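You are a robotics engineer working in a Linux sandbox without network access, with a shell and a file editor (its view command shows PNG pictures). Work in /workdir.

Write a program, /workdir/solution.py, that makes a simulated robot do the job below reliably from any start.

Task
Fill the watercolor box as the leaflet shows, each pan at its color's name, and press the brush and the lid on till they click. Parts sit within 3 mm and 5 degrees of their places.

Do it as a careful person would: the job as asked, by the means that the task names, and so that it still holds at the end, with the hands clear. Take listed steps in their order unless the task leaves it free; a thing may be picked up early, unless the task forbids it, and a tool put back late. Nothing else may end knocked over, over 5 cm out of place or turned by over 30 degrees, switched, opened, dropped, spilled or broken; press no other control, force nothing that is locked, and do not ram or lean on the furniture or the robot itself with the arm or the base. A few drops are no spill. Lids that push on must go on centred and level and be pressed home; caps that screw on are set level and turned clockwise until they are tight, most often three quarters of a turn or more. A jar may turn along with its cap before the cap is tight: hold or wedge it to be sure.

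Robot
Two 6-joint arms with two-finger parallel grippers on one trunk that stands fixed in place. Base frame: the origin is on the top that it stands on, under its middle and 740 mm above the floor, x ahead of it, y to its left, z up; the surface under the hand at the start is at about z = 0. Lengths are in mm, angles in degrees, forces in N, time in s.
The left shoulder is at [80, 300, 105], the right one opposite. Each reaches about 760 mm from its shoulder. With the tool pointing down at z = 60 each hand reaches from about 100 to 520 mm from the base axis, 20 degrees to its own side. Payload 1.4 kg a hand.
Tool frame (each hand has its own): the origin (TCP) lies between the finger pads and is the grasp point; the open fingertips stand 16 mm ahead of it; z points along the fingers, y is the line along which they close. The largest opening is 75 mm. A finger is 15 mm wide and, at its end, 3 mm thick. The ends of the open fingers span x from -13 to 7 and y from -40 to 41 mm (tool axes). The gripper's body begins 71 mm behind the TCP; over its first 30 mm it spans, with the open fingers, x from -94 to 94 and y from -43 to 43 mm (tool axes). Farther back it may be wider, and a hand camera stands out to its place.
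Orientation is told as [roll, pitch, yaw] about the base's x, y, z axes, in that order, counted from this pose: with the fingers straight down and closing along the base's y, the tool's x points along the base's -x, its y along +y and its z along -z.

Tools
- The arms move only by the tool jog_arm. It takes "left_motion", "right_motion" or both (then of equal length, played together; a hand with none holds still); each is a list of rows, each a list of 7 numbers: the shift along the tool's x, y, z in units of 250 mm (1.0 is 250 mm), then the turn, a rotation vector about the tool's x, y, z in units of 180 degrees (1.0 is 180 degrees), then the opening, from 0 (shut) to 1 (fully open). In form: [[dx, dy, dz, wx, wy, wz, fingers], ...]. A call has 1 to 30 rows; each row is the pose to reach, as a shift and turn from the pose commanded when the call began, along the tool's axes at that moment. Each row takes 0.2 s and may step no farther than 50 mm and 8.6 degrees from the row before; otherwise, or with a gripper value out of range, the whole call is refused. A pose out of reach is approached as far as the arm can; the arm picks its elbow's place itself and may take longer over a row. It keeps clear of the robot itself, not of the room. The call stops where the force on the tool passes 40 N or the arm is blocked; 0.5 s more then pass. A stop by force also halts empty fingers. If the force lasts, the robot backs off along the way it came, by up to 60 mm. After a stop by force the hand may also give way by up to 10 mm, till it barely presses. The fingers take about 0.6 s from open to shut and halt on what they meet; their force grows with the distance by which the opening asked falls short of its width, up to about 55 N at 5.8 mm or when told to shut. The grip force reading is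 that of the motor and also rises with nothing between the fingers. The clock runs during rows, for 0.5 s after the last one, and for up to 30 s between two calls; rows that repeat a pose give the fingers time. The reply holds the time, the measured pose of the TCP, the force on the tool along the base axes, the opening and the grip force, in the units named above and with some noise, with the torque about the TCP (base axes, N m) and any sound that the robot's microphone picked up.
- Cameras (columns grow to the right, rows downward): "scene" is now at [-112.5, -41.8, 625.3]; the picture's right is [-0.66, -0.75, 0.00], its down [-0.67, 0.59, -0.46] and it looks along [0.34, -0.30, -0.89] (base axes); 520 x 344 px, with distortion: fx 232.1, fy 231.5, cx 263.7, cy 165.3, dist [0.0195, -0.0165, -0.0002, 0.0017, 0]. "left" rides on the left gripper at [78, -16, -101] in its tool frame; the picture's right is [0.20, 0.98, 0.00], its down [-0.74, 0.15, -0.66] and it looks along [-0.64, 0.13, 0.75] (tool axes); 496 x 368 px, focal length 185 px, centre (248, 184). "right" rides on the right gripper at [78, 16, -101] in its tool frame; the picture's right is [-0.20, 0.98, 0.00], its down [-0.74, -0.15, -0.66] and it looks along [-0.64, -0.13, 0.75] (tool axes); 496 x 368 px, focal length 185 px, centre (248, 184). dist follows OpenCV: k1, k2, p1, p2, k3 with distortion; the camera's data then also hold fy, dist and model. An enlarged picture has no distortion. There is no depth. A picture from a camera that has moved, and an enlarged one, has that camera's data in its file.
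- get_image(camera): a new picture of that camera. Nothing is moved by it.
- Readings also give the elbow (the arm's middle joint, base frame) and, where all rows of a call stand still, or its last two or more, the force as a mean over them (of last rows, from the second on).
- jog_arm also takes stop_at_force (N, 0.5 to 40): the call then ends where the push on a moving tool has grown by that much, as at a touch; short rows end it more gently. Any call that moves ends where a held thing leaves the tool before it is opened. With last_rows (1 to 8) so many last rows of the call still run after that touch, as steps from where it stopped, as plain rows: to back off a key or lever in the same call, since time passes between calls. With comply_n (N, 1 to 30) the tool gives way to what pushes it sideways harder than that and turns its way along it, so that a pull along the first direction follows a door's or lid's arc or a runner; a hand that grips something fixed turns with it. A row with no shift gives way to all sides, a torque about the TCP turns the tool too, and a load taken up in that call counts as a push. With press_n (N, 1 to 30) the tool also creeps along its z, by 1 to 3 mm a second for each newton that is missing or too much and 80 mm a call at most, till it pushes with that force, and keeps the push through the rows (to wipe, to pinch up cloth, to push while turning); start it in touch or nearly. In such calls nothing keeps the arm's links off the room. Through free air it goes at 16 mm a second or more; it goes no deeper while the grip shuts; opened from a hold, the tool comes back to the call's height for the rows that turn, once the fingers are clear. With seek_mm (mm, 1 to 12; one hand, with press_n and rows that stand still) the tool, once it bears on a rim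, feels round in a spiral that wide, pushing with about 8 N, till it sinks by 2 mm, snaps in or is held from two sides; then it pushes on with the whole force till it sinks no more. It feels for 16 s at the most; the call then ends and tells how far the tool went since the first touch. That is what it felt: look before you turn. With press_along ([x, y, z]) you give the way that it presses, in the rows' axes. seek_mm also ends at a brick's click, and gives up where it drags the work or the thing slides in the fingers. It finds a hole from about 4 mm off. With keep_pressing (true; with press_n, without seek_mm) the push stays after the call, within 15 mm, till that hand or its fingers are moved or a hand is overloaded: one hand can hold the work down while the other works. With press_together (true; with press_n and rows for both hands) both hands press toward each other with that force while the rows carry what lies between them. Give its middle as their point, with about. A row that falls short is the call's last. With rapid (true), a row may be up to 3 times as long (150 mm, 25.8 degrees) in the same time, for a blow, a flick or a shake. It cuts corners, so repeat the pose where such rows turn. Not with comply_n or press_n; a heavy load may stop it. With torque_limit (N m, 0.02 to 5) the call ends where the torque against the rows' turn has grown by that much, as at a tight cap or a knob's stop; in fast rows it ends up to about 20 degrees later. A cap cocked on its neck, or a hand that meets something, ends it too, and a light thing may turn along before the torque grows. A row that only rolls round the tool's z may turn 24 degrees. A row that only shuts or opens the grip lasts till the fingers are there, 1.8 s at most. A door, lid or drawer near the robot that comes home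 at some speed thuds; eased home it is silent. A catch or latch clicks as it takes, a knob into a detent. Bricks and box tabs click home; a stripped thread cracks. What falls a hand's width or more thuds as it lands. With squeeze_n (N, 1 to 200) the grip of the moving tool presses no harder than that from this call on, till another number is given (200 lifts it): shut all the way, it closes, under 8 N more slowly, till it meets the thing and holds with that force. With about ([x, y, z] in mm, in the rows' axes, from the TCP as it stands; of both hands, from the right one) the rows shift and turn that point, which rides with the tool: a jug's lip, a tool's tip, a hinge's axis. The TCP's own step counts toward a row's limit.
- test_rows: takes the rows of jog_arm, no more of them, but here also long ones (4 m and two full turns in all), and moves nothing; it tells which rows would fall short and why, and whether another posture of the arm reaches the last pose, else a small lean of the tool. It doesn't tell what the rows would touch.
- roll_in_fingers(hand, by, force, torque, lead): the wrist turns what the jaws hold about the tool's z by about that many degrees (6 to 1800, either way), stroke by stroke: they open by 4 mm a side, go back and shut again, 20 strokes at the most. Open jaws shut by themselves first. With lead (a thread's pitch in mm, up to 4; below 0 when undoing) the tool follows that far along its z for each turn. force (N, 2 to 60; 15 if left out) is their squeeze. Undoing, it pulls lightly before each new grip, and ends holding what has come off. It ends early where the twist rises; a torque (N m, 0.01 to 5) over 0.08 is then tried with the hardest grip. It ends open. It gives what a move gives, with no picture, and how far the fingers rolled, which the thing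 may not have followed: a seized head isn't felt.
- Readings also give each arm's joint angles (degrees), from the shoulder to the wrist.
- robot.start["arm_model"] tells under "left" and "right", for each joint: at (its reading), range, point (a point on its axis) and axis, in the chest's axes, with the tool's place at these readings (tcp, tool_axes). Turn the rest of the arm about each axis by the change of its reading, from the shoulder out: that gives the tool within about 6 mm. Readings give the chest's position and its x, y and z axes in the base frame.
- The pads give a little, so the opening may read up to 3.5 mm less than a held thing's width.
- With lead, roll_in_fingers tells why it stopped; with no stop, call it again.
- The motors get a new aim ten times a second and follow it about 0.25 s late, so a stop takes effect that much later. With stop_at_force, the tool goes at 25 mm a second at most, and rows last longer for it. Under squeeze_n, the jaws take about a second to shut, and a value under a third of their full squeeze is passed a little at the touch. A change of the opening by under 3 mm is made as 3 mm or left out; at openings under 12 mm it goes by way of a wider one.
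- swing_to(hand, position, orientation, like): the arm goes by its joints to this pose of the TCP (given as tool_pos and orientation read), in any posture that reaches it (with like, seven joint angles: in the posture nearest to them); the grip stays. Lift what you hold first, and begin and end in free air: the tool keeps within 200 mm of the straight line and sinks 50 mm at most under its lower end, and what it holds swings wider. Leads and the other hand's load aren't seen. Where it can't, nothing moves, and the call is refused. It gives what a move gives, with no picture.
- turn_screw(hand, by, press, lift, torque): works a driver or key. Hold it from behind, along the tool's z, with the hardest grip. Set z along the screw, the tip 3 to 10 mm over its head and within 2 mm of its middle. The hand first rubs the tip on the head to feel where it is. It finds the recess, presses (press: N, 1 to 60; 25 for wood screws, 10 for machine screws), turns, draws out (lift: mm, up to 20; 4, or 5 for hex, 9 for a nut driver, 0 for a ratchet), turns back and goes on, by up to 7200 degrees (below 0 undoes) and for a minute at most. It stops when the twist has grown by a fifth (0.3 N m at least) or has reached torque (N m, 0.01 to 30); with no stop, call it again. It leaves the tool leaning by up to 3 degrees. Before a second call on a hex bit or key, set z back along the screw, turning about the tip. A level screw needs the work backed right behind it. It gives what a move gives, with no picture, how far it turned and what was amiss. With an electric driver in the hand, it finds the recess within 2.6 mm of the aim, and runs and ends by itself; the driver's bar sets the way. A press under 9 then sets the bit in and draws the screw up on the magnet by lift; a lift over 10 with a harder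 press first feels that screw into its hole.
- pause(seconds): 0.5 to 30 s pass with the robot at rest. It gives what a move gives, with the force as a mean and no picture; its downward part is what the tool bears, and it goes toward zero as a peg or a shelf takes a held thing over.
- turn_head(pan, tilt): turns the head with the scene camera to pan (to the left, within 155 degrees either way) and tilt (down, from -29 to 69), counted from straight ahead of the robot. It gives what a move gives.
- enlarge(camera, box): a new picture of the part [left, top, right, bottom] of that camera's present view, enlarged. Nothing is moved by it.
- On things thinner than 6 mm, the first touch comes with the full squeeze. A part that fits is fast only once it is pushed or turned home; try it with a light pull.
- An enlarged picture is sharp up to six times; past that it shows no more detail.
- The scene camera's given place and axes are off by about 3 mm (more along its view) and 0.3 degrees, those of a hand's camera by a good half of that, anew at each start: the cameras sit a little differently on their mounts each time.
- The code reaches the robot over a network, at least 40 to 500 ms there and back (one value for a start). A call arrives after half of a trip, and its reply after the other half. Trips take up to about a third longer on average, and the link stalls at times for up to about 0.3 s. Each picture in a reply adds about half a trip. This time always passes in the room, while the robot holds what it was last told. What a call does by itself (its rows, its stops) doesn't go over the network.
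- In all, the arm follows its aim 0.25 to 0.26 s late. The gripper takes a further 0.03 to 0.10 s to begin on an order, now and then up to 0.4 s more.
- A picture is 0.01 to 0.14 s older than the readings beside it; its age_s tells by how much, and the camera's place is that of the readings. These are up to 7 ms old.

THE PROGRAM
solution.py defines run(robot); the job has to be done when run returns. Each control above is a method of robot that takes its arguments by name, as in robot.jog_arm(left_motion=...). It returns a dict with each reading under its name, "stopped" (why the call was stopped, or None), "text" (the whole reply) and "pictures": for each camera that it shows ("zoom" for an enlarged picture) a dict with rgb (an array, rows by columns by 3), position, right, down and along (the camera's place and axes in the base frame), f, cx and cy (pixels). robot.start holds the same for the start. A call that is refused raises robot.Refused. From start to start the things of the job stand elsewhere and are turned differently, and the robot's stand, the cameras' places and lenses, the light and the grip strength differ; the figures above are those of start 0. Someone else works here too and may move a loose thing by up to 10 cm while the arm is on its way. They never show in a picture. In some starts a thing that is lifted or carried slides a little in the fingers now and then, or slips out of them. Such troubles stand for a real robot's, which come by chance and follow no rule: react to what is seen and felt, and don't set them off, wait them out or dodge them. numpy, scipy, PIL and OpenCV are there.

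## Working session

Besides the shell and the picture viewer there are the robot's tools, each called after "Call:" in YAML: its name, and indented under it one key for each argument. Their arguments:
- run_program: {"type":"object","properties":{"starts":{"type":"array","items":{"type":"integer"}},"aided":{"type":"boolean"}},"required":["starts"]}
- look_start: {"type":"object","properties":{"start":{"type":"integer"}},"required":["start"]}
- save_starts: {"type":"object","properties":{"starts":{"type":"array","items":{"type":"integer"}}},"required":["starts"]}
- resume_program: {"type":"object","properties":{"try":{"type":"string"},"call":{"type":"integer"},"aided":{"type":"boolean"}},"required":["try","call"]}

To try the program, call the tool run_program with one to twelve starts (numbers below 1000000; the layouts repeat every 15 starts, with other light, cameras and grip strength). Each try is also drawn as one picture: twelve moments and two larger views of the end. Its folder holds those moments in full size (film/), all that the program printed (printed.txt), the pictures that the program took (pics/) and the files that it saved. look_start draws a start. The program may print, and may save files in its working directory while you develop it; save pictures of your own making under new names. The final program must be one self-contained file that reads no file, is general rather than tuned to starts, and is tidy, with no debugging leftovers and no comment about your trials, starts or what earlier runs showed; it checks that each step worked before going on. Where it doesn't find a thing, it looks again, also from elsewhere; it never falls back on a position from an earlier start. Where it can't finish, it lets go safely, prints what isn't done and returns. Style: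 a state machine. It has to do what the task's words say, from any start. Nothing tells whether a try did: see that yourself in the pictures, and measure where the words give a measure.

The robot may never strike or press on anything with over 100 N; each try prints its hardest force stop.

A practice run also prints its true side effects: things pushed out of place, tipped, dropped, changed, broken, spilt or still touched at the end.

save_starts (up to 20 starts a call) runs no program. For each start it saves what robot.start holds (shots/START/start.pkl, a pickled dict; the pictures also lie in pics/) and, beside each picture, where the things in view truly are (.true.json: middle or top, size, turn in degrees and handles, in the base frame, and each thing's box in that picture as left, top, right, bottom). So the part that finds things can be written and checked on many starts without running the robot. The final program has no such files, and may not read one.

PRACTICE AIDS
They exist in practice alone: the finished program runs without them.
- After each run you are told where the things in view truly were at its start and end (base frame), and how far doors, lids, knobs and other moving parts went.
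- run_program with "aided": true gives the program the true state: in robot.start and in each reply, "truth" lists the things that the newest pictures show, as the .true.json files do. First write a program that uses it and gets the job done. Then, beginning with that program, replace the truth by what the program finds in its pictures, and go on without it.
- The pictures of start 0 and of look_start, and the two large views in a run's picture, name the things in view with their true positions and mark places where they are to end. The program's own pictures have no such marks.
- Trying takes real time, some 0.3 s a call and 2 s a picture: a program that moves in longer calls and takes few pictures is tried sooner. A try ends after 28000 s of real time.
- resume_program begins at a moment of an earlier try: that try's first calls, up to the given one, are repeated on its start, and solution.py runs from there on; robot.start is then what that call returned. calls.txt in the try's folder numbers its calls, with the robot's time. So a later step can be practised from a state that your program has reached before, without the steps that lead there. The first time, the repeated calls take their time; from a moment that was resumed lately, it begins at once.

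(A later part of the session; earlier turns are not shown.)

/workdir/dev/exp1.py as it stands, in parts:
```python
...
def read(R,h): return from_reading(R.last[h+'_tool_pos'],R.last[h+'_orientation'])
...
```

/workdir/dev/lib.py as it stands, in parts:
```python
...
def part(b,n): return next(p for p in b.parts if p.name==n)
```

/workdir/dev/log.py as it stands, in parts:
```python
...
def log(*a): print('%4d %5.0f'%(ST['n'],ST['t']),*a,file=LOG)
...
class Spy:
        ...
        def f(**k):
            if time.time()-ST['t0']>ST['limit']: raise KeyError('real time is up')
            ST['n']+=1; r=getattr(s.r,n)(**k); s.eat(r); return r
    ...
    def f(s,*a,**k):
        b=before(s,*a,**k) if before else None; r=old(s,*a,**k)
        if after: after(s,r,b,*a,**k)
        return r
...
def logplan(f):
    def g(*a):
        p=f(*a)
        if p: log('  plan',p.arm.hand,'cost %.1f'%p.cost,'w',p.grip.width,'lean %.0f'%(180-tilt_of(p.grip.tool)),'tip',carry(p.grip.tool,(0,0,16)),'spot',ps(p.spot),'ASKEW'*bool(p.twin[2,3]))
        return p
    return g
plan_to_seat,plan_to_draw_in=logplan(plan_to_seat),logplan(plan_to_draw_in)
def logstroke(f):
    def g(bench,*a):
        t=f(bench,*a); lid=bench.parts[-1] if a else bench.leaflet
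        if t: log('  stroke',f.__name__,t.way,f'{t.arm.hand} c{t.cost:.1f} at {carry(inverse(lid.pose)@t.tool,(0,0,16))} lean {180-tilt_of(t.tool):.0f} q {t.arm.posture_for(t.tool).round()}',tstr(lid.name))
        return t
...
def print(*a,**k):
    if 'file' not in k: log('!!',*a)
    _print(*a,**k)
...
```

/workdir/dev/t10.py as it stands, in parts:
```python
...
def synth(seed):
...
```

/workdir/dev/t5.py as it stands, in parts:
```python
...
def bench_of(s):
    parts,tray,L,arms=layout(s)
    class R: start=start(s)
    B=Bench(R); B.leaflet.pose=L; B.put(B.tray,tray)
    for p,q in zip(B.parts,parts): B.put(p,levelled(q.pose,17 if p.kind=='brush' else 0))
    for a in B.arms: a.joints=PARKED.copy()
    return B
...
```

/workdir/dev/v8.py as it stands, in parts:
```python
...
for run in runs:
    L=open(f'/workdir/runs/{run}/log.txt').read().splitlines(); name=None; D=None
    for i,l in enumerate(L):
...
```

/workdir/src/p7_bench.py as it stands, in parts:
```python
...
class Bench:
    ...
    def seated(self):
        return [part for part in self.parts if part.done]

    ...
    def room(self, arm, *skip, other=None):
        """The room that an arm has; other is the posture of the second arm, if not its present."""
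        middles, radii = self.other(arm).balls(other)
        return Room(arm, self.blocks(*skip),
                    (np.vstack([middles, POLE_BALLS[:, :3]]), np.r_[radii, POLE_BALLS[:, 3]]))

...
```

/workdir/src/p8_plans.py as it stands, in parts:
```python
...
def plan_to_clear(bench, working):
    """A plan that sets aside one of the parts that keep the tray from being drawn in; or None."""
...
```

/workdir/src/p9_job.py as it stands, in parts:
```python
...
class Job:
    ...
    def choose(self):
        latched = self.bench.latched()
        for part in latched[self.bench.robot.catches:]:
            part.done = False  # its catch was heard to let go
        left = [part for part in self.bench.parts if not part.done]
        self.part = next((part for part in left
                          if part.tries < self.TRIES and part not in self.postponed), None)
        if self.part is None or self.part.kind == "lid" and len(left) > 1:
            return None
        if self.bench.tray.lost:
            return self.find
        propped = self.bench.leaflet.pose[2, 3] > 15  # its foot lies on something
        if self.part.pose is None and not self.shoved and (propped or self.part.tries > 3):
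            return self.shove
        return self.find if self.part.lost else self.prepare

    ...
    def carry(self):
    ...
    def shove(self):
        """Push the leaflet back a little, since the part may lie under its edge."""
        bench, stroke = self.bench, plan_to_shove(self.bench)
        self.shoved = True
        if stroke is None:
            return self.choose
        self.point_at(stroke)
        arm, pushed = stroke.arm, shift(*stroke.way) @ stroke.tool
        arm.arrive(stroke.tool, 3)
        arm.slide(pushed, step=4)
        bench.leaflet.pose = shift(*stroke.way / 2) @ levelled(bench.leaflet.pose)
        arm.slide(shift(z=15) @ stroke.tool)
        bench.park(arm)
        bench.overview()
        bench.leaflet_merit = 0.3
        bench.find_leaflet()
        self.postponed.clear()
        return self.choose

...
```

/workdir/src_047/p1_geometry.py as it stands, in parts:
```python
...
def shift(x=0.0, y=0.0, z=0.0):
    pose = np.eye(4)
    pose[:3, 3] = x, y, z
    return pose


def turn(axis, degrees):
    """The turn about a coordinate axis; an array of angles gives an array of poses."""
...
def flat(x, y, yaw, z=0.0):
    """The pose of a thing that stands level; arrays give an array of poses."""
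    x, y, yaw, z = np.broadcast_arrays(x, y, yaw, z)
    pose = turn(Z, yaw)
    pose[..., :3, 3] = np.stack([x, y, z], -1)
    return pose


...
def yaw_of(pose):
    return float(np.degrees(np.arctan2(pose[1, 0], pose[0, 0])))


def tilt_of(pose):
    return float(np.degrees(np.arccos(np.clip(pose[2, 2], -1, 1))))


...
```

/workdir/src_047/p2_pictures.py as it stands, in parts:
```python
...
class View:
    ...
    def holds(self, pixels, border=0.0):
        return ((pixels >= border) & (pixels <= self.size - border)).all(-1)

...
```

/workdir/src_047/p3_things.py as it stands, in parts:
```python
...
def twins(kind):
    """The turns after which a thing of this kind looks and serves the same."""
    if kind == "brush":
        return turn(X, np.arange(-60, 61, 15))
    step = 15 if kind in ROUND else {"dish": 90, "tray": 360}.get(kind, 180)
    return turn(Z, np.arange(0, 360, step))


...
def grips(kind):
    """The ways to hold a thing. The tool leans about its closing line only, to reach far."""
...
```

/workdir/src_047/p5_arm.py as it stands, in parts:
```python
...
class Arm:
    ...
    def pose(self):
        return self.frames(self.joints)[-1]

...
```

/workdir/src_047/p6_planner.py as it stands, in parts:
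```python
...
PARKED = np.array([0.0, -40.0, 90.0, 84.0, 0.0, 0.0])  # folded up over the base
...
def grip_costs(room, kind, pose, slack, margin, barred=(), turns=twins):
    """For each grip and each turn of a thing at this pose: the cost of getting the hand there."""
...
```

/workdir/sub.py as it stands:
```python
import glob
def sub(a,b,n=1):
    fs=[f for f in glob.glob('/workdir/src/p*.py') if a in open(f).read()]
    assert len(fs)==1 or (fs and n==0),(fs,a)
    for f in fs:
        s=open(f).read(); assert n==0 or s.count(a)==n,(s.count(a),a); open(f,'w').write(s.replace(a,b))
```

View /workdir/pics/m.png

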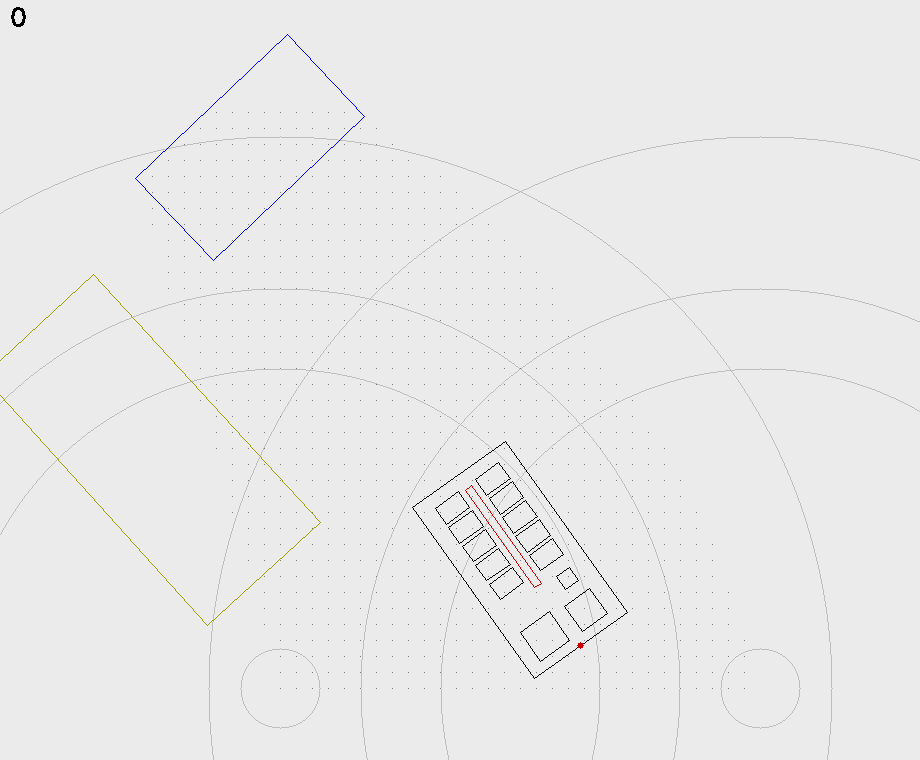

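```bash
cd /workdir; cat > e1.py <<'E'
from sub import sub
sub('''        if self.part is None or self.part.kind == "lid" and len(left) > 1:
            return None
''','''        if self.part is None or self.part.kind == "lid" and len(left) > 1:
            self.part = next((part for part in left if part in self.postponed), None)
            return None if self.part is None or self.shoved else self.shove
''')
sub('''        """Push the leaflet back a little, since the part may lie under its edge."""''','''        """Push the leaflet back a little: it may lie on the part, or stand in an arm's way."""''')
E
PYTHONPATH=. python3 e1.py; cd dev
(OMP_NUM_THREADS=1 OPENBLAS_NUM_THREADS=1 nohup python3 t10.py 31 46 12 > t10a.txt 2>&1 &) ; OMP_NUM_THREADS=1 OPENBLAS_NUM_THREADS=1 timeout 500 python3 t10.py 16 61 76; cat t10a.txt
```

```text
16 L1 OK [540. 100.] -145 [735. 337.] ora:r9S pin:r7S yel:r7S bro:r7S tra:l42S pur:r9S tra:r31S ora:r2 pin:r2 yel:r6 red:r7S red:r2 pur:r2 tea:r3 bro:r1 blu:r7 gre:r2 bla:l10 via:l12 dis:l3 cup:r7 tra:r24S bru:l4 shove drag3 drag2 lid:l8 70s
61 L1 OK [505. 201.] -161 [691. 467.] ora:l10S pin:l7S yel:l7S bro:l7S tra:l39S pur:l8S tra:l25S ora:l2 pin:l1 yel:l2 red:l1 pur:l3 tea:l3 bro:l1 blu:l2 gre:l1 bla:l20T via:l2 dis:l1 cup:l0 bru:l1 drag3 drag1 lid:l6 60s
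76 L1 OK [520. 290.] -161 [720. 510.] ora:l12S pin:l8S yel:l8S pur:l8S bro:l8S tra:l42S ora:l8 pin:l4 gre:l8S tra:l26S yel:l3 red:l2 pur:l2 tea:l1 bro:l3 blu:l2 gre:l1 bla:l26TS bla:l2 via:l3 dis:l3 cup:l1 bru:l1 drag3 drag1 lid:l8 92s
31 L1 FAIL [('vial', [535.0, 281.0]), ('lid', [723.0, 303.0])] [552.  71.] 10 [723. 303.] tra:r52S yel:r7S tea:r7S bro:r7S blu:r7S gre:r7S tra:r30S ora:r2 pin:r1 yel:r1 red:r2 pur:r2 tea:r1 bro:r1 blu:r1 gre:r1 bla:r4 dis:r2 cup:r2 bru:l4 shove 41s
46 L1 FAIL [('vial', [561.0, 263.0]), ('lid', [734.0, 273.0])] [537.  24.] -52 [734. 273.] ora:r10S tea:r8S bro:r8S tra:l43S ora:l3 pin:r9 yel:l5 red:l7 tea:r8S pur:r10 tea:r3 bro:r2 blu:r2 gre:r1 tra:r27S bla:r2 dis:r2 cup:r1 bru:l4 shove 38s
12 L12 FAIL [('orange', [134.0, 356.0]), ('lid', [228.0, -241.0])] [229.  54.] -83 [ 228. -241.] pin:l4 yel:l1 red:l1 pur:l2 tea:l1 bro:l62TS bro:l1 blu:l2 gre:l1 bla:l2 via:l3 dis:l1 cup:l0 bru:l9 shove 28s
```

```bash
cd /workdir/dev; cat > t11.py <<'E'
from t5 import *
B=bench_of(0)
for t in (B.tray,B.leaflet,B.rest,*B.parts): t.pose=None
arm=B.arms[1]; room=B.room(arm,other=PARKED)
for kind,yaws in(('pan',range(0,180,15)),('dish',range(0,90,10))):
    print(kind); G=np.array([g.cost for g in grips(kind)])
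    az=np.arange(-60,61,15); print('     ',*['%7d'%y for y in az])
    for r in (90,100,110):
        row=[]
        for a in az:
            c=np.array([(grip_costs(room,kind,flat(60+r*np.cos(np.radians(a)),-300+r*np.sin(np.radians(a)),yaw),12,1,(),holds).min(1)+G).min() for yaw in yaws])
            row.append('%2d/%3.0f'%(np.isfinite(c).sum(),np.median(c[np.isfinite(c)]) if np.isfinite(c).any() else -1))
        print('%5d'%r,*['%7s'%r for r in row],flush=True)
E
OMP_NUM_THREADS=1 python3 t11.py; python3 - <<'E'
from t10 import *
B=synth(12); p=B.parts[0]; print(p.name,p.pose[:2,3],yaw_of(p.pose))
for q in B.parts[1:]: q.pose=None
print(grip_costs(B.room(B.arms[0],p,other=PARKED),'pan',p.pose,12,1,(),holds).min())
for d in (-10,-5,5,10): print(d,grip_costs(B.room(B.arms[0],p,other=PARKED),'pan',p.pose@turn(Z,d),12,1,(),holds).min())
E
```

```text
pan
          -60     -45     -30     -15       0      15      30      45      60
   90   7/ 32   8/ 23  10/ 16  12/  9  12/  8  12/  8  12/  8  12/  8   8/ 27
  100  12/ 21  12/ 17  12/  7  12/  5  12/  5  12/  5  12/  5  12/  5  12/ 16
  110  12/ 12  12/  9  12/  3  12/  3  12/  3  12/  3  12/  3  12/  3  12/  6
dish
          -60     -45     -30     -15       0      15      30      45      60
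   90   2/ 37   3/ 35   6/ 20   7/ 10   9/ 12   8/ 10   9/ 12   8/ 10   5/ 16
  100   8/ 39   9/ 26   9/ 13   9/  6   9/  7   9/  6   9/  7   9/  6   8/ 14
  110   9/ 15   9/ 13   9/  6   9/  3   9/  4   9/  3   9/  4   9/  3   9/  7
orange [133.65 355.98] 13.577504398972234
inf
-10 22.522658210208807
-5 46.98820180642309
5 inf
10 inf
```

```bash
cd /workdir; cat > e1.py <<'E'
from sub import sub
sub('''    """The twins, and for a pan also slight tilts: taken askew, it comes to lie along the pads."""
    tilts = [shift(z=6) @ turn(axis, angle) @ shift(z=-7) for axis in (X, Y) for angle in (7, -7)]
    return np.vstack([twins(kind) @ tilt for tilt in [np.eye(4)] + tilts * (kind == "pan")])
''','''    """The twins, and for a pan also slight turns: taken askew, it comes to lie along the pads."""
    skews = [shift(z=6) @ turn(axis, way * angle) @ shift(z=-7)
             for axis, angle in ((X, 7), (Y, 7), (Z, 10)) for way in (1, -1)]
    return np.vstack([twins(kind) @ skew for skew in [np.eye(4)] + skews * (kind == "pan")])
''')
E
PYTHONPATH=. python3 e1.py; for r in 036 037 038 039 040 041 042 043 044 045 047; do grep -H "!!" runs/${r}_*/log.txt 2>/dev/null | grep -v "filled and closed" | sed 's/runs\///; s/\/log.txt//' | cut -c1-130; done; grep -h "STOP" runs/04*/log.txt | cut -c12-90 | sort | uniq -c | sort -rn | head; cd dev; OMP_NUM_THREADS=1 python3 t10.py 12
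```

```text
036_start0: 172   272 !! Not done: orange, pink, yellow, red, purple, teal, brown, blue, green, black, vial, dish, cup, brush, lid
037_start24: 316   328 !! dish: it is not where it was
037_start33: 431   600 !! brush: it does not click into its clips
037_start33: 436   613 !! Not done: brush, lid
037_start35: 174   269 !! purple: the fingers did not get down beside it
037_start35: 179   278 !! purple: the fingers did not get down beside it
037_start35: 547   749 !! brush: it does not click into its clips
037_start35: 553   764 !! Not done: brush, lid
037_start37:  42    80 !! orange: it is not where it was
037_start37: 355   385 !! cup: the tray does not show
037_start37: 391   415 !! cup: the tray does not show
037_start37: 422   445 !! cup: the tray does not show
037_start43: 170   202 !! red: it does not go into its pocket
037_start43: 416   448 !! cup: it is not where it was
039_start10:  16   548 !! survey: matmul: Input operand 0 does not have enough dimensions (has 0, gufunc core with signature (n?,k
039_start10:  16   548 !! Not done: brush, lid
041_start30: 262   333 !! black: it is not where it was
041_start31: 156   184 !! purple: it is not where it was
041_start31: 233   318 !! purple: it, or the tray, is nowhere to be seen
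041_start31: 261   353 !! purple: it is not where it was
041_start31: 332   475 !! purple: it, or the tray, is nowhere to be seen
041_start31: 363   507 !! brown: it is not where it was
041_start31: 566   705 !! cup: it does not sit in its place
041_start31: 635   800 !! Not done: purple, cup, lid
041_start34: 324   364 !! vial: it is not where it was
041_start48: 345   334 !! vial: it does not sit in its place
041_start48: 407   388 !! vial: it, or the tray, is nowhere to be seen
041_start48: 478   465 !! vial: it, or the tray, is nowhere to be seen
041_start48: 542   522 !! vial: it, or the tray, is nowhere to be seen
041_start48: 617   600 !! Not done: vial, lid
041_start50: 114   162 !! yellow: it is not where it was
041_start50: 172   230 !! purple: the fingers did not get down beside it
041_start50: 179   240 !! purple: the fingers did not get down beside it
041_start50: 185   249 !! purple: the fingers did not get down beside it
041_start50: 193   260 !! purple: the fingers did not get down beside it
041_start50: 200   272 !! purple: the fingers did not get down beside it
041_start50: 207   283 !! purple: the fingers did not get down beside it
041_start50: 214   295 !! purple: the fingers did not get down beside it
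041_start50: 220   305 !! purple: the fingers did not get down beside it
041_start50: 394   484 !! vial: it does not sit in its place
041_start50: 459   554 !! vial: it, or the tray, is nowhere to be seen
041_start50: 523   619 !! vial: it, or the tray, is nowhere to be seen
041_start50: 548   639 !! vial: it is not where it was
041_start50: 627   735 !! Not done: purple, vial, lid
042_start50:  40   225 !! Traceback (most recent call last):
044_start50:  21   236 !! purple: the fingers did not get down beside it
045_start46: 144   185 !! purple: it is not where it was
045_start49:  40    97 !! orange: the tray does not show
045_start52: 154   204 !! purple: it is not where it was
045_start54: 399   493 !! lid: it is not where it was
045_start57: 331   422 !! dish: it is not where it was
045_start65:  67   147 !! orange: it is not where it was
045_start65: 191   298 !! purple: the fingers did not get down beside it
047_start86: 274   394 !! green: it is not where it was
047_start91:  87   131 !! yellow: it is not where it was
047_start92:  42    82 !! orange: it is not where it was
      1    STOP stopped in row 5 (right hand): the held thing left the tool; the comman
12 L12 FAIL [('orange', [134.0, 356.0]), ('lid', [228.0, -241.0])] [229.  54.] -83 [ 228. -241.] pin:l4 yel:l1 red:l1 pur:l2 tea:l1 bro:l54T blu:l2 gre:l1 bla:l2 via:l3 dis:l1 cup:l0 bru:l9 shove 28s
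```

```bash
cd /workdir/dev; python3 - <<'E'
from t10 import *
B=synth(12); p=B.parts[0]; print(p.name,p.pose[:2,3],yaw_of(p.pose))
for q in B.parts[1:]: q.pose=None; q.done=False
room=B.room(B.arms[0],p,other=PARKED)
c=grip_costs(room,'pan',p.pose,12,1,(),holds); print(c.min(0))
c=grip_costs(room,'pan',p.pose@turn(Z,-10),12,1,(),holds); print(c.min(0)); i=c.min(1).argmin(); g=grips('pan')[i]; print(g.width,180-tilt_of(g.tool),carry(g.tool,(0,0,16)))
print(holds('pan')[-1])
E
```

```text
orange [133.65 355.98] 13.577504398972234
[inf inf inf inf inf inf inf inf inf inf inf inf inf inf]
[42.75   inf   inf   inf 43.13   inf 22.52   inf   inf   inf   inf   inf 24.62   inf]
24 10.000000000000028 [0.   6.   8.26]
[[-0.98 -0.17  0.    0.  ]
 [ 0.17 -0.98  0.    0.  ]
 [ 0.    0.    1.   -1.  ]
 [ 0.    0.    0.    1.  ]]
```

```bash
cd /workdir; cp src_047/p3_things.py src/p3_things.py; cd dev; cat > force_clear.py <<'E'
def SETUP(job):
    global plan_to_draw_in
    plain=plan_to_draw_in
    def forced(bench,working):
        if not bench.seated() and not bench.tray.moves:
            p=plan_to_clear(bench,working)
            if p is not None: return p
        return plain(bench,working)
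    plan_to_draw_in=forced
E
python3 - <<'E'
s=open('log.py').read()
s=s.replace("plan_to_seat,plan_to_draw_in=logplan(plan_to_seat),logplan(plan_to_draw_in)","plan_to_seat,plan_to_draw_in,plan_to_clear=logplan(plan_to_seat),logplan(plan_to_draw_in),logplan(plan_to_clear)").replace("if p: log('  plan',p.arm.hand,'cost %.1f'%p.cost,","if p: log('  plan',p.arm.hand,'cost %.1f'%p.cost,f.__name__[8:],p.thing.name,")
open('log.py','w').write(s)
E
python3 mk.py; python3 lint.py | grep -v "unused local"; python3 mk.py log.py force_clear.py
```

```text
unused __getattr__
```

Call:
run_program:
  starts: [76,79,77,96,97,55]
  aided: true

```text
start 76: the program ran to its end; ended at 952 s after 590 calls; force stops 0; side effects: none; picture: runs/048_start76/film.png
truly, at the start (base frame, mm): watercolor tray middle [533.0, 147.0, 14.0], turned -15.0 degrees; yellow paint pan middle [248.0, 9.0, 7.0], turned 32.0 degrees; orange paint pan middle [467.0, -32.0, 7.0], turned 101.0 degrees; red paint pan middle [98.0, 9.0, 7.0], turned 53.0 degrees; pink paint pan middle [295.0, -72.0, 7.0], turned -159.0 degrees; purple paint pan middle [327.0, -157.0, 7.0], turned 27.0 degrees; blue paint pan middle [213.0, 189.0, 7.0], turned 10.0 degrees; teal paint pan middle [263.0, 118.0, 7.0], turned 28.0 degrees; green paint pan middle [298.0, 66.0, 7.0], turned -28.0 degrees; brown paint pan middle [368.0, 61.0, 7.0], turned 154.0 degrees; black paint pan middle [135.0, 199.0, 7.0], turned -26.0 degrees; amber vial middle [526.0, 386.0, 15.0], turned 61.0 degrees; steel water cup middle [292.0, 225.0, 14.0], turned -165.0 degrees; square mixing dish middle [109.0, 130.0, 9.0], turned -3.0 degrees; travel brush middle [385.0, 310.0, 17.0], turned 68.0 degrees;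 clear lid middle [697.0, 395.0, 30.0], turned 143.0 degrees
truly, at the end (base frame, mm): watercolor tray middle [292.0, 27.0, 14.0], turned -14.0 degrees; yellow paint pan middle [201.0, 82.0, 15.0], turned -15.0 degrees; orange paint pan middle [228.0, 75.0, 15.0], turned 166.0 degrees; red paint pan middle [257.0, 68.0, 15.0], turned 166.0 degrees; pink paint pan middle [285.0, 61.0, 15.0], turned 166.0 degrees; purple paint pan middle [313.0, 55.0, 15.0], turned 166.0 degrees; blue paint pan middle [186.0, 22.0, 15.0], turned 166.0 degrees; teal paint pan middle [214.0, 15.0, 15.0], turned 166.0 degrees; green paint pan middle [242.0, 8.0, 15.0], turned 166.0 degrees; brown paint pan middle [270.0, 1.0, 15.0], turned 166.0 degrees; black paint pan middle [298.0, -6.0, 15.0], turned -14.0 degrees; amber vial middle [352.0, 49.0, 23.0], turned 34.0 degrees; steel water cup middle [396.0, 34.0, 22.0], turned -29.0 degrees; square mixing dish middle [378.0, -25.0, 17.0], turned -104.0 degrees; travel brush middle [257.0, 36.0, 23.0], turned -14.0 degrees; clear lid middle [292.0, 27.0, 38.0], turned 166.0 degrees
dish: it is not where it was
The box is filled and closed.
real 1394 sim 952

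start 79: the program ran to its end; ended at 671 s after 571 calls; force stops 0; side effects: none; picture: runs/048_start79/film.png
truly, at the start (base frame, mm): watercolor tray middle [503.0, -43.0, 14.0], turned 3.0 degrees; yellow paint pan middle [261.0, 21.0, 7.0], turned 17.0 degrees; orange paint pan middle [255.0, -67.0, 7.0], turned -18.0 degrees; red paint pan middle [92.0, 121.0, 7.0], turned -107.0 degrees; pink paint pan middle [166.0, 50.0, 7.0], turned 99.0 degrees; purple paint pan middle [213.0, -175.0, 7.0], turned 117.0 degrees; blue paint pan middle [377.0, 112.0, 7.0], turned -41.0 degrees; teal paint pan middle [298.0, 92.0, 7.0], turned 89.0 degrees; green paint pan middle [321.0, -53.0, 7.0], turned -34.0 degrees; brown paint pan middle [334.0, -215.0, 7.0], turned -112.0 degrees; black paint pan middle [316.0, 41.0, 7.0], turned -18.0 degrees; amber vial middle [285.0, 137.0, 15.0], turned 15.0 degrees; steel water cup middle [420.0, -163.0, 14.0], turned -75.0 degrees; square mixing dish middle [105.0, -48.0, 9.0], turned 77.0 degrees; travel brush middle [605.0, 118.0, 17.0], turned -29.0 degrees; clear lid middle [785.0, -20.0, 30.0], turned 83.0 degrees
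truly, at the end (base frame, mm): watercolor tray middle [234.0, -59.0, 14.0], turned 4.0 degrees; yellow paint pan middle [130.0, -35.0, 15.0], turned 4.0 degrees; orange paint pan middle [159.0, -33.0, 15.0], turned 4.0 degrees; red paint pan middle [188.0, -32.0, 15.0], turned -176.0 degrees; pink paint pan middle [217.0, -29.0, 15.0], turned -176.0 degrees; purple paint pan middle [246.0, -28.0, 15.0], turned -176.0 degrees; blue paint pan middle [134.0, -97.0, 15.0], turned 4.0 degrees; teal paint pan middle [163.0, -95.0, 15.0], turned 4.0 degrees; green paint pan middle [192.0, -93.0, 15.0], turned 4.0 degrees; brown paint pan middle [221.0, -91.0, 15.0], turned 4.0 degrees; black paint pan middle [250.0, -89.0, 15.0], turned 4.0 degrees; amber vial middle [284.0, -21.0, 23.0], turned 139.0 degrees; steel water cup middle [331.0, -22.0, 22.0], turned 94.0 degrees; square mixing dish middle [332.0, -82.0, 17.0], turned -176.0 degrees; travel brush middle [198.0, -62.0, 23.0], turned 3.0 degrees; clear lid middle [234.0, -59.0, 38.0], turned 4.0 degrees
purple: it is not where it was
dish: the fingers do not hold it
The box is filled and closed.
real 1140 sim 671

start 77: the program ran to its end; ended at 615 s after 535 calls; force stops 0; side effects: none; picture: runs/048_start77/film.png
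truly, at the start (base frame, mm): watercolor tray middle [485.0, -132.0, 14.0], turned -109.0 degrees; yellow paint pan middle [235.0, -24.0, 7.0], turned -7.0 degrees; orange paint pan middle [328.0, -46.0, 7.0], turned 171.0 degrees; red paint pan middle [123.0, -8.0, 7.0], turned -13.0 degrees; pink paint pan middle [208.0, 88.0, 7.0], turned 2.0 degrees; purple paint pan middle [89.0, -90.0, 7.0], turned -86.0 degrees; blue paint pan middle [436.0, 77.0, 7.0], turned -9.0 degrees; teal paint pan middle [338.0, 113.0, 7.0], turned -14.0 degrees; green paint pan middle [338.0, 41.0, 7.0], turned -179.0 degrees; brown paint pan middle [282.0, -152.0, 7.0], turned -16.0 degrees; black paint pan middle [183.0, -22.0, 7.0], turned -10.0 degrees; amber vial middle [199.0, 209.0, 15.0], turned -163.0 degrees; steel water cup middle [435.0, 134.0, 14.0], turned 83.0 degrees; square mixing dish middle [250.0, 278.0, 9.0], turned 98.0 degrees; travel brush middle [566.0, 114.0, 17.0], turned 23.0 degrees; clear lid middle [796.0, -121.0, 30.0], turned 50.0 degrees
truly, at the end (base frame, mm): watercolor tray middle [238.0, -17.0, 14.0], turned -112.0 degrees; yellow paint pan middle [306.0, 65.0, 15.0], turned 68.0 degrees; orange paint pan middle [294.0, 38.0, 15.0], turned 68.0 degrees; red paint pan middle [283.0, 11.0, 15.0], turned 68.0 degrees; pink paint pan middle [272.0, -15.0, 15.0], turned -112.0 degrees; purple paint pan middle [261.0, -42.0, 15.0], turned -112.0 degrees; blue paint pan middle [248.0, 89.0, 15.0], turned 68.0 degrees; teal paint pan middle [237.0, 62.0, 15.0], turned -112.0 degrees; green paint pan middle [226.0, 36.0, 15.0], turned -113.0 degrees; brown paint pan middle [215.0, 8.0, 15.0], turned -112.0 degrees; black paint pan middle [204.0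, -18.0, 15.0], turned -112.0 degrees; amber vial middle [250.0, -79.0, 23.0], turned 131.0 degrees; steel water cup middle [229.0, -120.0, 22.0], turned 33.0 degrees; square mixing dish middle [174.0, -94.0, 17.0], turned -22.0 degrees; travel brush middle [251.0, 16.0, 23.0], turned -113.0 degrees; clear lid middle [238.0, -17.0, 38.0], turned 67.0 degrees
The box is filled and closed.
real 1109 sim 615

start 96: the program ran to its end; ended at 646 s after 522 calls; force stops 0; side effects: none; picture: runs/048_start96/film.png
truly, at the start (base frame, mm): watercolor tray middle [508.0, -145.0, 14.0], turned 74.0 degrees; yellow paint pan middle [254.0, 7.0, 7.0], turned -137.0 degrees; orange paint pan middle [243.0, -83.0, 7.0], turned -20.0 degrees; red paint pan middle [167.0, 90.0, 7.0], turned 95.0 degrees; pink paint pan middle [92.0, 24.0, 7.0], turned 81.0 degrees; purple paint pan middle [242.0, -137.0, 7.0], turned 76.0 degrees; blue paint pan middle [343.0, 133.0, 7.0], turned -59.0 degrees; teal paint pan middle [340.0, 66.0, 7.0], turned -6.0 degrees; green paint pan middle [346.0, -34.0, 7.0], turned -20.0 degrees; brown paint pan middle [317.0, -138.0, 7.0], turned -63.0 degrees; black paint pan middle [193.0, 17.0, 7.0], turned 10.0 degrees; amber vial middle [182.0, -144.0, 15.0], turned -66.0 degrees; steel water cup middle [409.0, 110.0, 14.0], turned -33.0 degrees; square mixing dish middle [239.0, 149.0, 9.0], turned 10.0 degrees; travel brush middle [534.0, 63.0, 17.0], turned 1.0 degrees; clear lid middle [785.0, -134.0, 30.0], turned -142.0 degrees
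truly, at the end (base frame, mm): watercolor tray middle [253.0, -15.0, 14.0], turned 70.0 degrees; yellow paint pan middle [189.0, -101.0, 15.0], turned -110.0 degrees; orange paint pan middle [199.0, -73.0, 15.0], turned -110.0 degrees; red paint pan middle [208.0, -46.0, 15.0], turned 70.0 degrees; pink paint pan middle [219.0, -19.0, 15.0], turned 70.0 degrees; purple paint pan middle [229.0, 8.0, 15.0], turned 70.0 degrees; blue paint pan middle [248.0, -121.0, 15.0], turned 70.0 degrees; teal paint pan middle [257.0, -94.0, 15.0], turned -110.0 degrees; green paint pan middle [267.0, -67.0, 15.0], turned 70.0 degrees; brown paint pan middle [277.0, -40.0, 15.0], turned -110.0 degrees; black paint pan middle [287.0, -12.0, 15.0], turned 70.0 degrees; amber vial middle [233.0, 49.0, 23.0], turned -94.0 degrees; steel water cup middle [258.0, 89.0, 22.0], turned -84.0 degrees; square mixing dish middle [314.0, 65.0, 17.0], turned -110.0 degrees; travel brush middle [241.0, -49.0, 23.0], turned 70.0 degrees; clear lid middle [253.0, -15.0, 38.0], turned -110.0 degrees
The box is filled and closed.
real 1053 sim 646

start 97: the program ran to its end; ended at 768 s after 621 calls; force stops 0; side effects: none; picture: runs/048_start97/film.png
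truly, at the start (base frame, mm): watercolor tray middle [523.0, -121.0, 14.0], turned 143.0 degrees; yellow paint pan middle [376.0, 64.0, 7.0], turned 63.0 degrees; orange paint pan middle [234.0, -151.0, 7.0], turned -157.0 degrees; red paint pan middle [167.0, 48.0, 7.0], turned -19.0 degrees; pink paint pan middle [103.0, -20.0, 7.0], turned -11.0 degrees; purple paint pan middle [179.0, -262.0, 7.0], turned -75.0 degrees; blue paint pan middle [347.0, 121.0, 7.0], turned 167.0 degrees; teal paint pan middle [219.0, 57.0, 7.0], turned -28.0 degrees; green paint pan middle [313.0, 46.0, 7.0], turned -6.0 degrees; brown paint pan middle [341.0, -29.0, 7.0], turned 95.0 degrees; black paint pan middle [208.0, -20.0, 7.0], turned -34.0 degrees; amber vial middle [273.0, -14.0, 15.0], turned -178.0 degrees; steel water cup middle [464.0, 87.0, 14.0], turned 91.0 degrees; square mixing dish middle [267.0, 239.0, 9.0], turned -10.0 degrees; travel brush middle [576.0, 102.0, 17.0], turned -30.0 degrees; clear lid middle [776.0, 21.0, 30.0], turned 86.0 degrees
truly, at the end (base frame, mm): watercolor tray middle [232.0, -12.0, 14.0], turned 147.0 degrees; yellow paint pan middle [301.0, -94.0, 15.0], turned -33.0 degrees; orange paint pan middle [276.0, -78.0, 15.0], turned 147.0 degrees; red paint pan middle [252.0, -62.0, 15.0], turned -33.0 degrees; pink paint pan middle [228.0, -46.0, 15.0], turned -33.0 degrees; purple paint pan middle [203.0, -30.0, 15.0], turned -33.0 degrees; blue paint pan middle [334.0, -41.0, 15.0], turned 147.0 degrees; teal paint pan middle [310.0, -26.0, 15.0], turned -33.0 degrees; green paint pan middle [285.0, -10.0, 15.0], turned -33.0 degrees; brown paint pan middle [261.0, 6.0, 15.0], turned 147.0 degrees; black paint pan middle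 [237.0, 21.0, 15.0], turned -33.0 degrees; amber vial middle [169.0, -13.0, 23.0], turned -76.0 degrees; steel water cup middle [132.0, 15.0, 22.0], turned 73.0 degrees; square mixing dish middle [167.0, 64.0, 17.0], turned 57.0 degrees; travel brush middle [262.0, -32.0, 23.0], turned 147.0 degrees; clear lid middle [232.0, -12.0, 38.0], turned -32.0 degrees
vial: it is not where it was
dish: it does not go into its pocket
The box is filled and closed.
real 1356 sim 768

start 55: the program ran to its end; ended at 794 s after 608 calls; force stops 0; side effects: none; picture: runs/048_start55/film.png
truly, at the start (base frame, mm): watercolor tray middle [457.0, -87.0, 14.0], turned -108.0 degrees; yellow paint pan middle [191.0, -163.0, 7.0], turned -118.0 degrees; orange paint pan middle [185.0, -268.0, 7.0], turned 166.0 degrees; red paint pan middle [67.0, 121.0, 7.0], turned 161.0 degrees; pink paint pan middle [79.0, -27.0, 7.0], turned -107.0 degrees; purple paint pan middle [53.0, -152.0, 7.0], turned -33.0 degrees; blue paint pan middle [301.0, 85.0, 7.0], turned -42.0 degrees; teal paint pan middle [243.0, 144.0, 7.0], turned 31.0 degrees; green paint pan middle [207.0, -6.0, 7.0], turned -3.0 degrees; brown paint pan middle [279.0, -102.0, 7.0], turned -76.0 degrees; black paint pan middle [122.0, 114.0, 7.0], turned -152.0 degrees; amber vial middle [358.0, 113.0, 15.0], turned -35.0 degrees; steel water cup middle [271.0, -18.0, 14.0], turned -121.0 degrees; square mixing dish middle [197.0, 232.0, 9.0], turned 154.0 degrees; clear lid middle [752.0, 42.0, 30.0], turned 7.0 degrees; leaflet middle [588.0, 252.0, 143.0], turned 10.0 degrees
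truly, at the end (base frame, mm): watercolor tray middle [237.0, -11.0, 14.0], turned -111.0 degrees; yellow paint pan middle [303.0, 73.0, 15.0], turned -111.0 degrees; orange paint pan middle [293.0, 46.0, 15.0], turned 69.0 degrees; red paint pan middle [282.0, 19.0, 15.0], turned -111.0 degrees; pink paint pan middle [272.0, -8.0, 15.0], turned 69.0 degrees; purple paint pan middle [261.0, -35.0, 15.0], turned -111.0 degrees; blue paint pan middle [245.0, 96.0, 15.0], turned -111.0 degrees; teal paint pan middle [235.0, 68.0, 15.0], turned -111.0 degrees; green paint pan middle [224.0, 41.0, 15.0], turned 69.0 degrees; brown paint pan middle [214.0, 15.0, 15.0], turned -111.0 degrees; black paint pan middle [203.0, -13.0, 15.0], turned -111.0 degrees; amber vial middle [251.0, -72.0, 23.0], turned -87.0 degrees; steel water cup middle [231.0, -114.0, 22.0], turned 36.0 degrees; square mixing dish middle [175.0, -89.0, 17.0], turned 159.0 degrees; travel brush middle [250.0, 23.0, 23.0], turned -111.0 degrees; clear lid middle [237.0, -11.0, 38.0], turned 69.0 degrees
dish: the fingers did not get down beside it
The box is filled and closed.
real 1298 sim 794
```

```bash
cd /workdir; for s in 76 79 77 96 97 55; do grep "GRASP\|!!" runs/048_start$s/log.txt | awk '{printf "%s ", ($3=="GRASP" ? substr($4,1,3) ":" substr($5,1,1) : "!")}'; echo; done; for s in 79 55; do echo == $s; grep -n -B22 -A22 "dish: the" runs/048_start$s/log.txt | cut -c1-210; done
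```

```text
ora:r pin:r yel:r tea:r bro:r gre:r tra:l ora:l pin:l yel:r red:r pur:r tea:r bro:r blu:r gre:r bla:l via:l ! dis:l cup:l bru:l lid:l ! 
ora:r yel:r gre:r bla:r dis:r tra:r ora:r pin:r yel:r red:r ! pur:r tea:r bro:r blu:l gre:r bla:r via:r dis:r ! dis:r cup:r bru:r lid:r ! 
tra:r ora:r pin:r yel:r red:r pur:r tea:r bro:r blu:r gre:r bla:r via:r dis:r cup:r tra:r bru:l lid:r ! 
bro:r gre:r tra:r ora:r pin:r yel:r red:r pur:r tea:r bro:r blu:r gre:r bla:r via:r dis:r cup:r tra:r bru:r lid:r ! 
tra:r ora:r pin:r yel:r red:r pur:r tea:r bro:r blu:r gre:r bla:r ! via:r dis:r ! dis:r cup:r tra:r bru:r lid:r ! 
tra:r ora:r pin:r yel:r yel:r red:r pur:r tea:r bro:r blu:r gre:r bla:r via:r dis:r ! dis:l dis:r cup:r tra:r bru:l lid:r ! 
== 79
437- 408   466   tray 0.79/0.80/1 [-1.3 -0.1 -0.3 -0.2  0.1  0.1]
438- 408   466   offset [-0.3 -0.6  7.1  0.   0.2 -0.1] F [-2.4, -1.4, -0.9] [-0.5 -1.6  6.8]
439- 410   467   tray 0.79/0.80/1 [-1.6 -0.  -0.3 -0.2  0.1  0.2]
440- 410   467   offset [ 0.4  0.2  7.9 -0.1 -0.2  0.2] F [-1.3, -1.8, -0.5] [ 0.5 -0.7  7.8]
441- 412   468   tray 0.78/0.80/1 [-1.6 -0.3 -0.2 -0.2  0.1  0.2]
442- 412   468   offset [ 0.7  0.5  8.  -0.1 -0.2  0.3] F [-0.5, -1.8, -0.1] [ 0.5 -0.7  7.8]
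443- 414   470   tray 0.76/0.77/1 [-1.7 -0.4 -0.8 -0.2  0.4  0. ]
444- 415   470   load True 0.97/0.56/1 [ 0.8 -0.   1.2 -0.  -0.3  0. ] w 18.7
445- 415   470   offset [-0.3  0.3  0.3  0.2 -0.2 -0.1] F [2.6, 0.5, 7.2] [-0.5 -0.6 -0.2]
446- 415   470 RELEASE vial right
447- 417   473 CHECK vial right
448- 418   473   tray 0.80/0.92/1 [-1.6 -0.3 -0.  -0.1  0.   0.1]
449- 419   473   seated 0.91 [ 0.   0.2  0.2  0.2 -0.8 -0. ] [-0.5 -0.6 -0.2] true [284.0, -21.0, 23.0] yaw 139.0 tilt 0 z [8.0, 38.0]
450- 419   473 CHOOSE vial right
451- 419   473 PREPARE dish right
452- 419   473   plan right cost 1.0 seat dish w 44 lean 0 tip [0. 0. 8.] spot None 
453- 419   473 REACH dish right
454- 420   477   go right True [ 26. -25. 138.  66.  -2.  30.]
455- 421   477   see True 0.99/1.00/2 (160,-220,0.0|0) (162,-219,-0.2|-0) true [163.0, -223.0, 9.0] yaw 90.0 tilt 0 z [0.0, 18.0]
456- 421   477 GRASP dish right
457- 425   481   load True 0.95/0.82/1 [ 0.3 -0.1  0.6  0.1 -0.4 -0.1] w 43.2
458- 426   483    STOP stopped in row 4 (right hand): the held thing left the tool; the commanded pose is now the measured one
459: 426   483 !! dish: the fingers do not hold it
460- 426   483 RECOVER dish right
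461- 426   483 RETRIEVE dish right
462- 429   485 CHOOSE dish right
463- 429   485 PREPARE dish right
464- 429   485   plan right cost 1.0 seat dish w 44 lean 0 tip [0. 0. 8.] spot None 
465- 429   485 REACH dish right
466- 430   487   go right True [ 27. -25. 137.  66.  -1.  31.]
467- 431   487   see True 1.00/1.00/2 (162,-220,-0.8|-1) (162,-219,-0.8|-1) true [163.0, -223.0, 9.0] yaw 89.0 tilt 0 z [0.0, 18.0]
468- 431   487 GRASP dish right
469- 435   491   load True 0.93/0.83/1 [ 0.3 -0.1  0.5 -0.2 -0.3  0.1] w 43.2
470- 436   493 CARRY dish right
471- 437   496   go right True [ 44.  22.  90.  66.  -2. -45.]
472- 438   496   tray 0.84/0.75/1 [-0.4  0.8 -0.3 -0.2 -0.   0.1]
473- 439   496   load True 0.97/0.81/1 [ 0.2 -0.1  0.6 -0.2 -0.3  0.1] w 43.2
474- 439   496   offset [ 1.4  0.1 38.1  0.6 -0.1 -0.7] F [-3.0, -2.8, -1.4] [ 1.1 -0.8 38.8]
475- 440   498 INSERT dish right
476- 442   499   tray 0.86/0.65/1 [-0.4  1.1 -0.5 -0.3  0.   0.2]
477- 443   499   load True 0.99/0.81/1 [ 0.2 -0.1  0.6 -0.2 -0.3  0.1] w 43.2
478- 443   499   offset [-0.   0.   7.5  0.1 -0.1  0.2] F [0.0, 0.0, 0.7] [ 0.1 -0.8  7.8]
479- 445   501   tray 0.85/0.60/1 [ 0.1  0.9 -0.4 -0.2  0.   0.1]
480- 446   501   load True 0.99/0.68/1 [-0.  -0.1  0.9 -0.1 -0.1  0.1] w 43.2
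481- 446   501   offset [ 0.4 -0.2 -0.  -0.3 -0.1  0.2] F [0.6, 0.9, 2.4] [ 0.2  0.2 -0.2]
== 55
383- 407   503   load True 0.99/0.67/1 [ 1.1 -0.   1.6 -0.2 -0.2  0. ] w 18.7
384- 407   503   offset [ 0.9 -1.8  8.9 -0.1  0.1 -0.2] F [-0.9, -0.5, 1.8] [ 1.3 -1.6  8.8]
385- 409   504   tray 0.78/0.78/1 [-0.7 -0.1  0.  -0.  -0.   0.2]
386- 409   504   offset [-0.   0.6  7.8 -0.  -0.2 -0.2] F [-1.8, -1.4, -0.4] [0.7 0.3 7.8]
387- 411   505   tray 0.79/0.79/1 [-0.6  0.   0.1 -0.   0.   0.1]
388- 411   505   offset [-0.2  0.5  7.8 -0.  -0.3  0.2] F [0.0, 0.5, -0.2] [0.7 0.3 7.8]
389- 413   507   tray 0.79/0.80/1 [ 0.2  0.8  0.1 -0.   0.1 -0.1]
390- 413   507   offset [-0.4 -1.5  7.2  0.1  0.2  0. ] F [1.9, 1.2, 0.0] [ 0.4 -1.9  6.8]
391- 415   509   tray 0.80/0.77/1 [-0.   0.5 -0.1 -0.1  0.  -0.1]
392- 416   509   load True 1.00/0.49/1 [ 1.4 -0.1  1.5 -0.2 -0.4 -0. ] w 18.7
393- 416   509   offset [ 0.2  0.1 -0.1  0.3  0.2 -0. ] F [0.5, 0.3, 2.9] [ 1.  -0.6 -0.2]
394- 416   509 RELEASE vial right
395- 418   512 CHECK vial right
396- 419   512   tray 0.80/0.92/1 [ 0.1  0.8  0.3 -0.1  0.1 -0. ]
397- 420   512   seated 0.87 [ 0.3  0.8 -0.6  0.5 -0.6 -0.1] [ 1.  -0.6 -0.2] true [406.0, -234.0, 23.0] yaw -84.0 tilt 0 z [8.0, 38.0]
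398- 420   512 CHOOSE vial right
399- 420   512 PREPARE dish right
400- 420   512   plan right cost 4.8 seat dish w 44 lean 25 tip [ 0.   0.  10.3] spot None 
401- 420   512 REACH dish right
402- 421   518   go right True [75. 49. 50. 59.  8.  7.]
403- 423   519   see True 0.99/0.94/2 (197,228,0.0|64) (196,230,0.1|64) true [197.0, 232.0, 9.0] yaw 154.0 tilt 0 z [0.0, 18.0]
404- 423   519 GRASP dish right
405: 426   522 !! dish: the fingers did not get down beside it
406- 426   522 RECOVER dish right
407- 427   523 CHOOSE dish right
408- 427   523 PREPARE dish right
409- 427   523   plan left cost 8.1 seat dish w 44 lean 0 tip [0. 0. 8.] spot (140,-60,0.0|120) 
410- 429   533   go right True [  0. -39.  90.  84.   0.   0.]
411- 429   533 REACH dish left
412- 430   538   go left True [-42. -25. 138.  67.   1.  74.]
413- 431   538   see True 0.98/1.00/2 (196,230,0.1|64) (196,231,0.1|64) true [197.0, 232.0, 9.0] yaw 154.0 tilt 0 z [0.0, 18.0]
414- 431   538 GRASP dish left
415- 435   542   load True 0.87/0.81/1 [ 0.9  0.   1.2 -0.3  0.2  0.3] w 43.2
416- 436   544 CARRY dish left
417- 437   547   go left True [-83.  24.  89.  67.   0.  68.]
418- 438   547   load True 0.75/0.82/4 [ 1.1  0.1  0.7 -0.4  0.1  0.3] w 43.2
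419- 438   547   offset [ 0.1 -2.6 41.2  0.1  0.  -0.2] F [-0.9, 5.7, -1.1] [-128.7 -241.4   30.8]
420- 439   547   bare True
421- 440   549 SET_DOWN dish left
422- 444   554   see True 0.99/1.00/2 (140,-60,0.0|120) (140,-58,0.3|120) true [140.0, -57.0, 9.0] yaw 120.0 tilt 0 z [0.0, 18.0]
423- 444   554 CHOOSE dish left
424- 444   554 PREPARE dish left
425- 444   554   plan right cost 4.1 seat dish w 44 lean 0 tip [0. 0. 8.] spot None 
426- 446   560   go left True [ -3. -40.  90.  84.  -2.  -1.]
427- 446   560 REACH dish right
```

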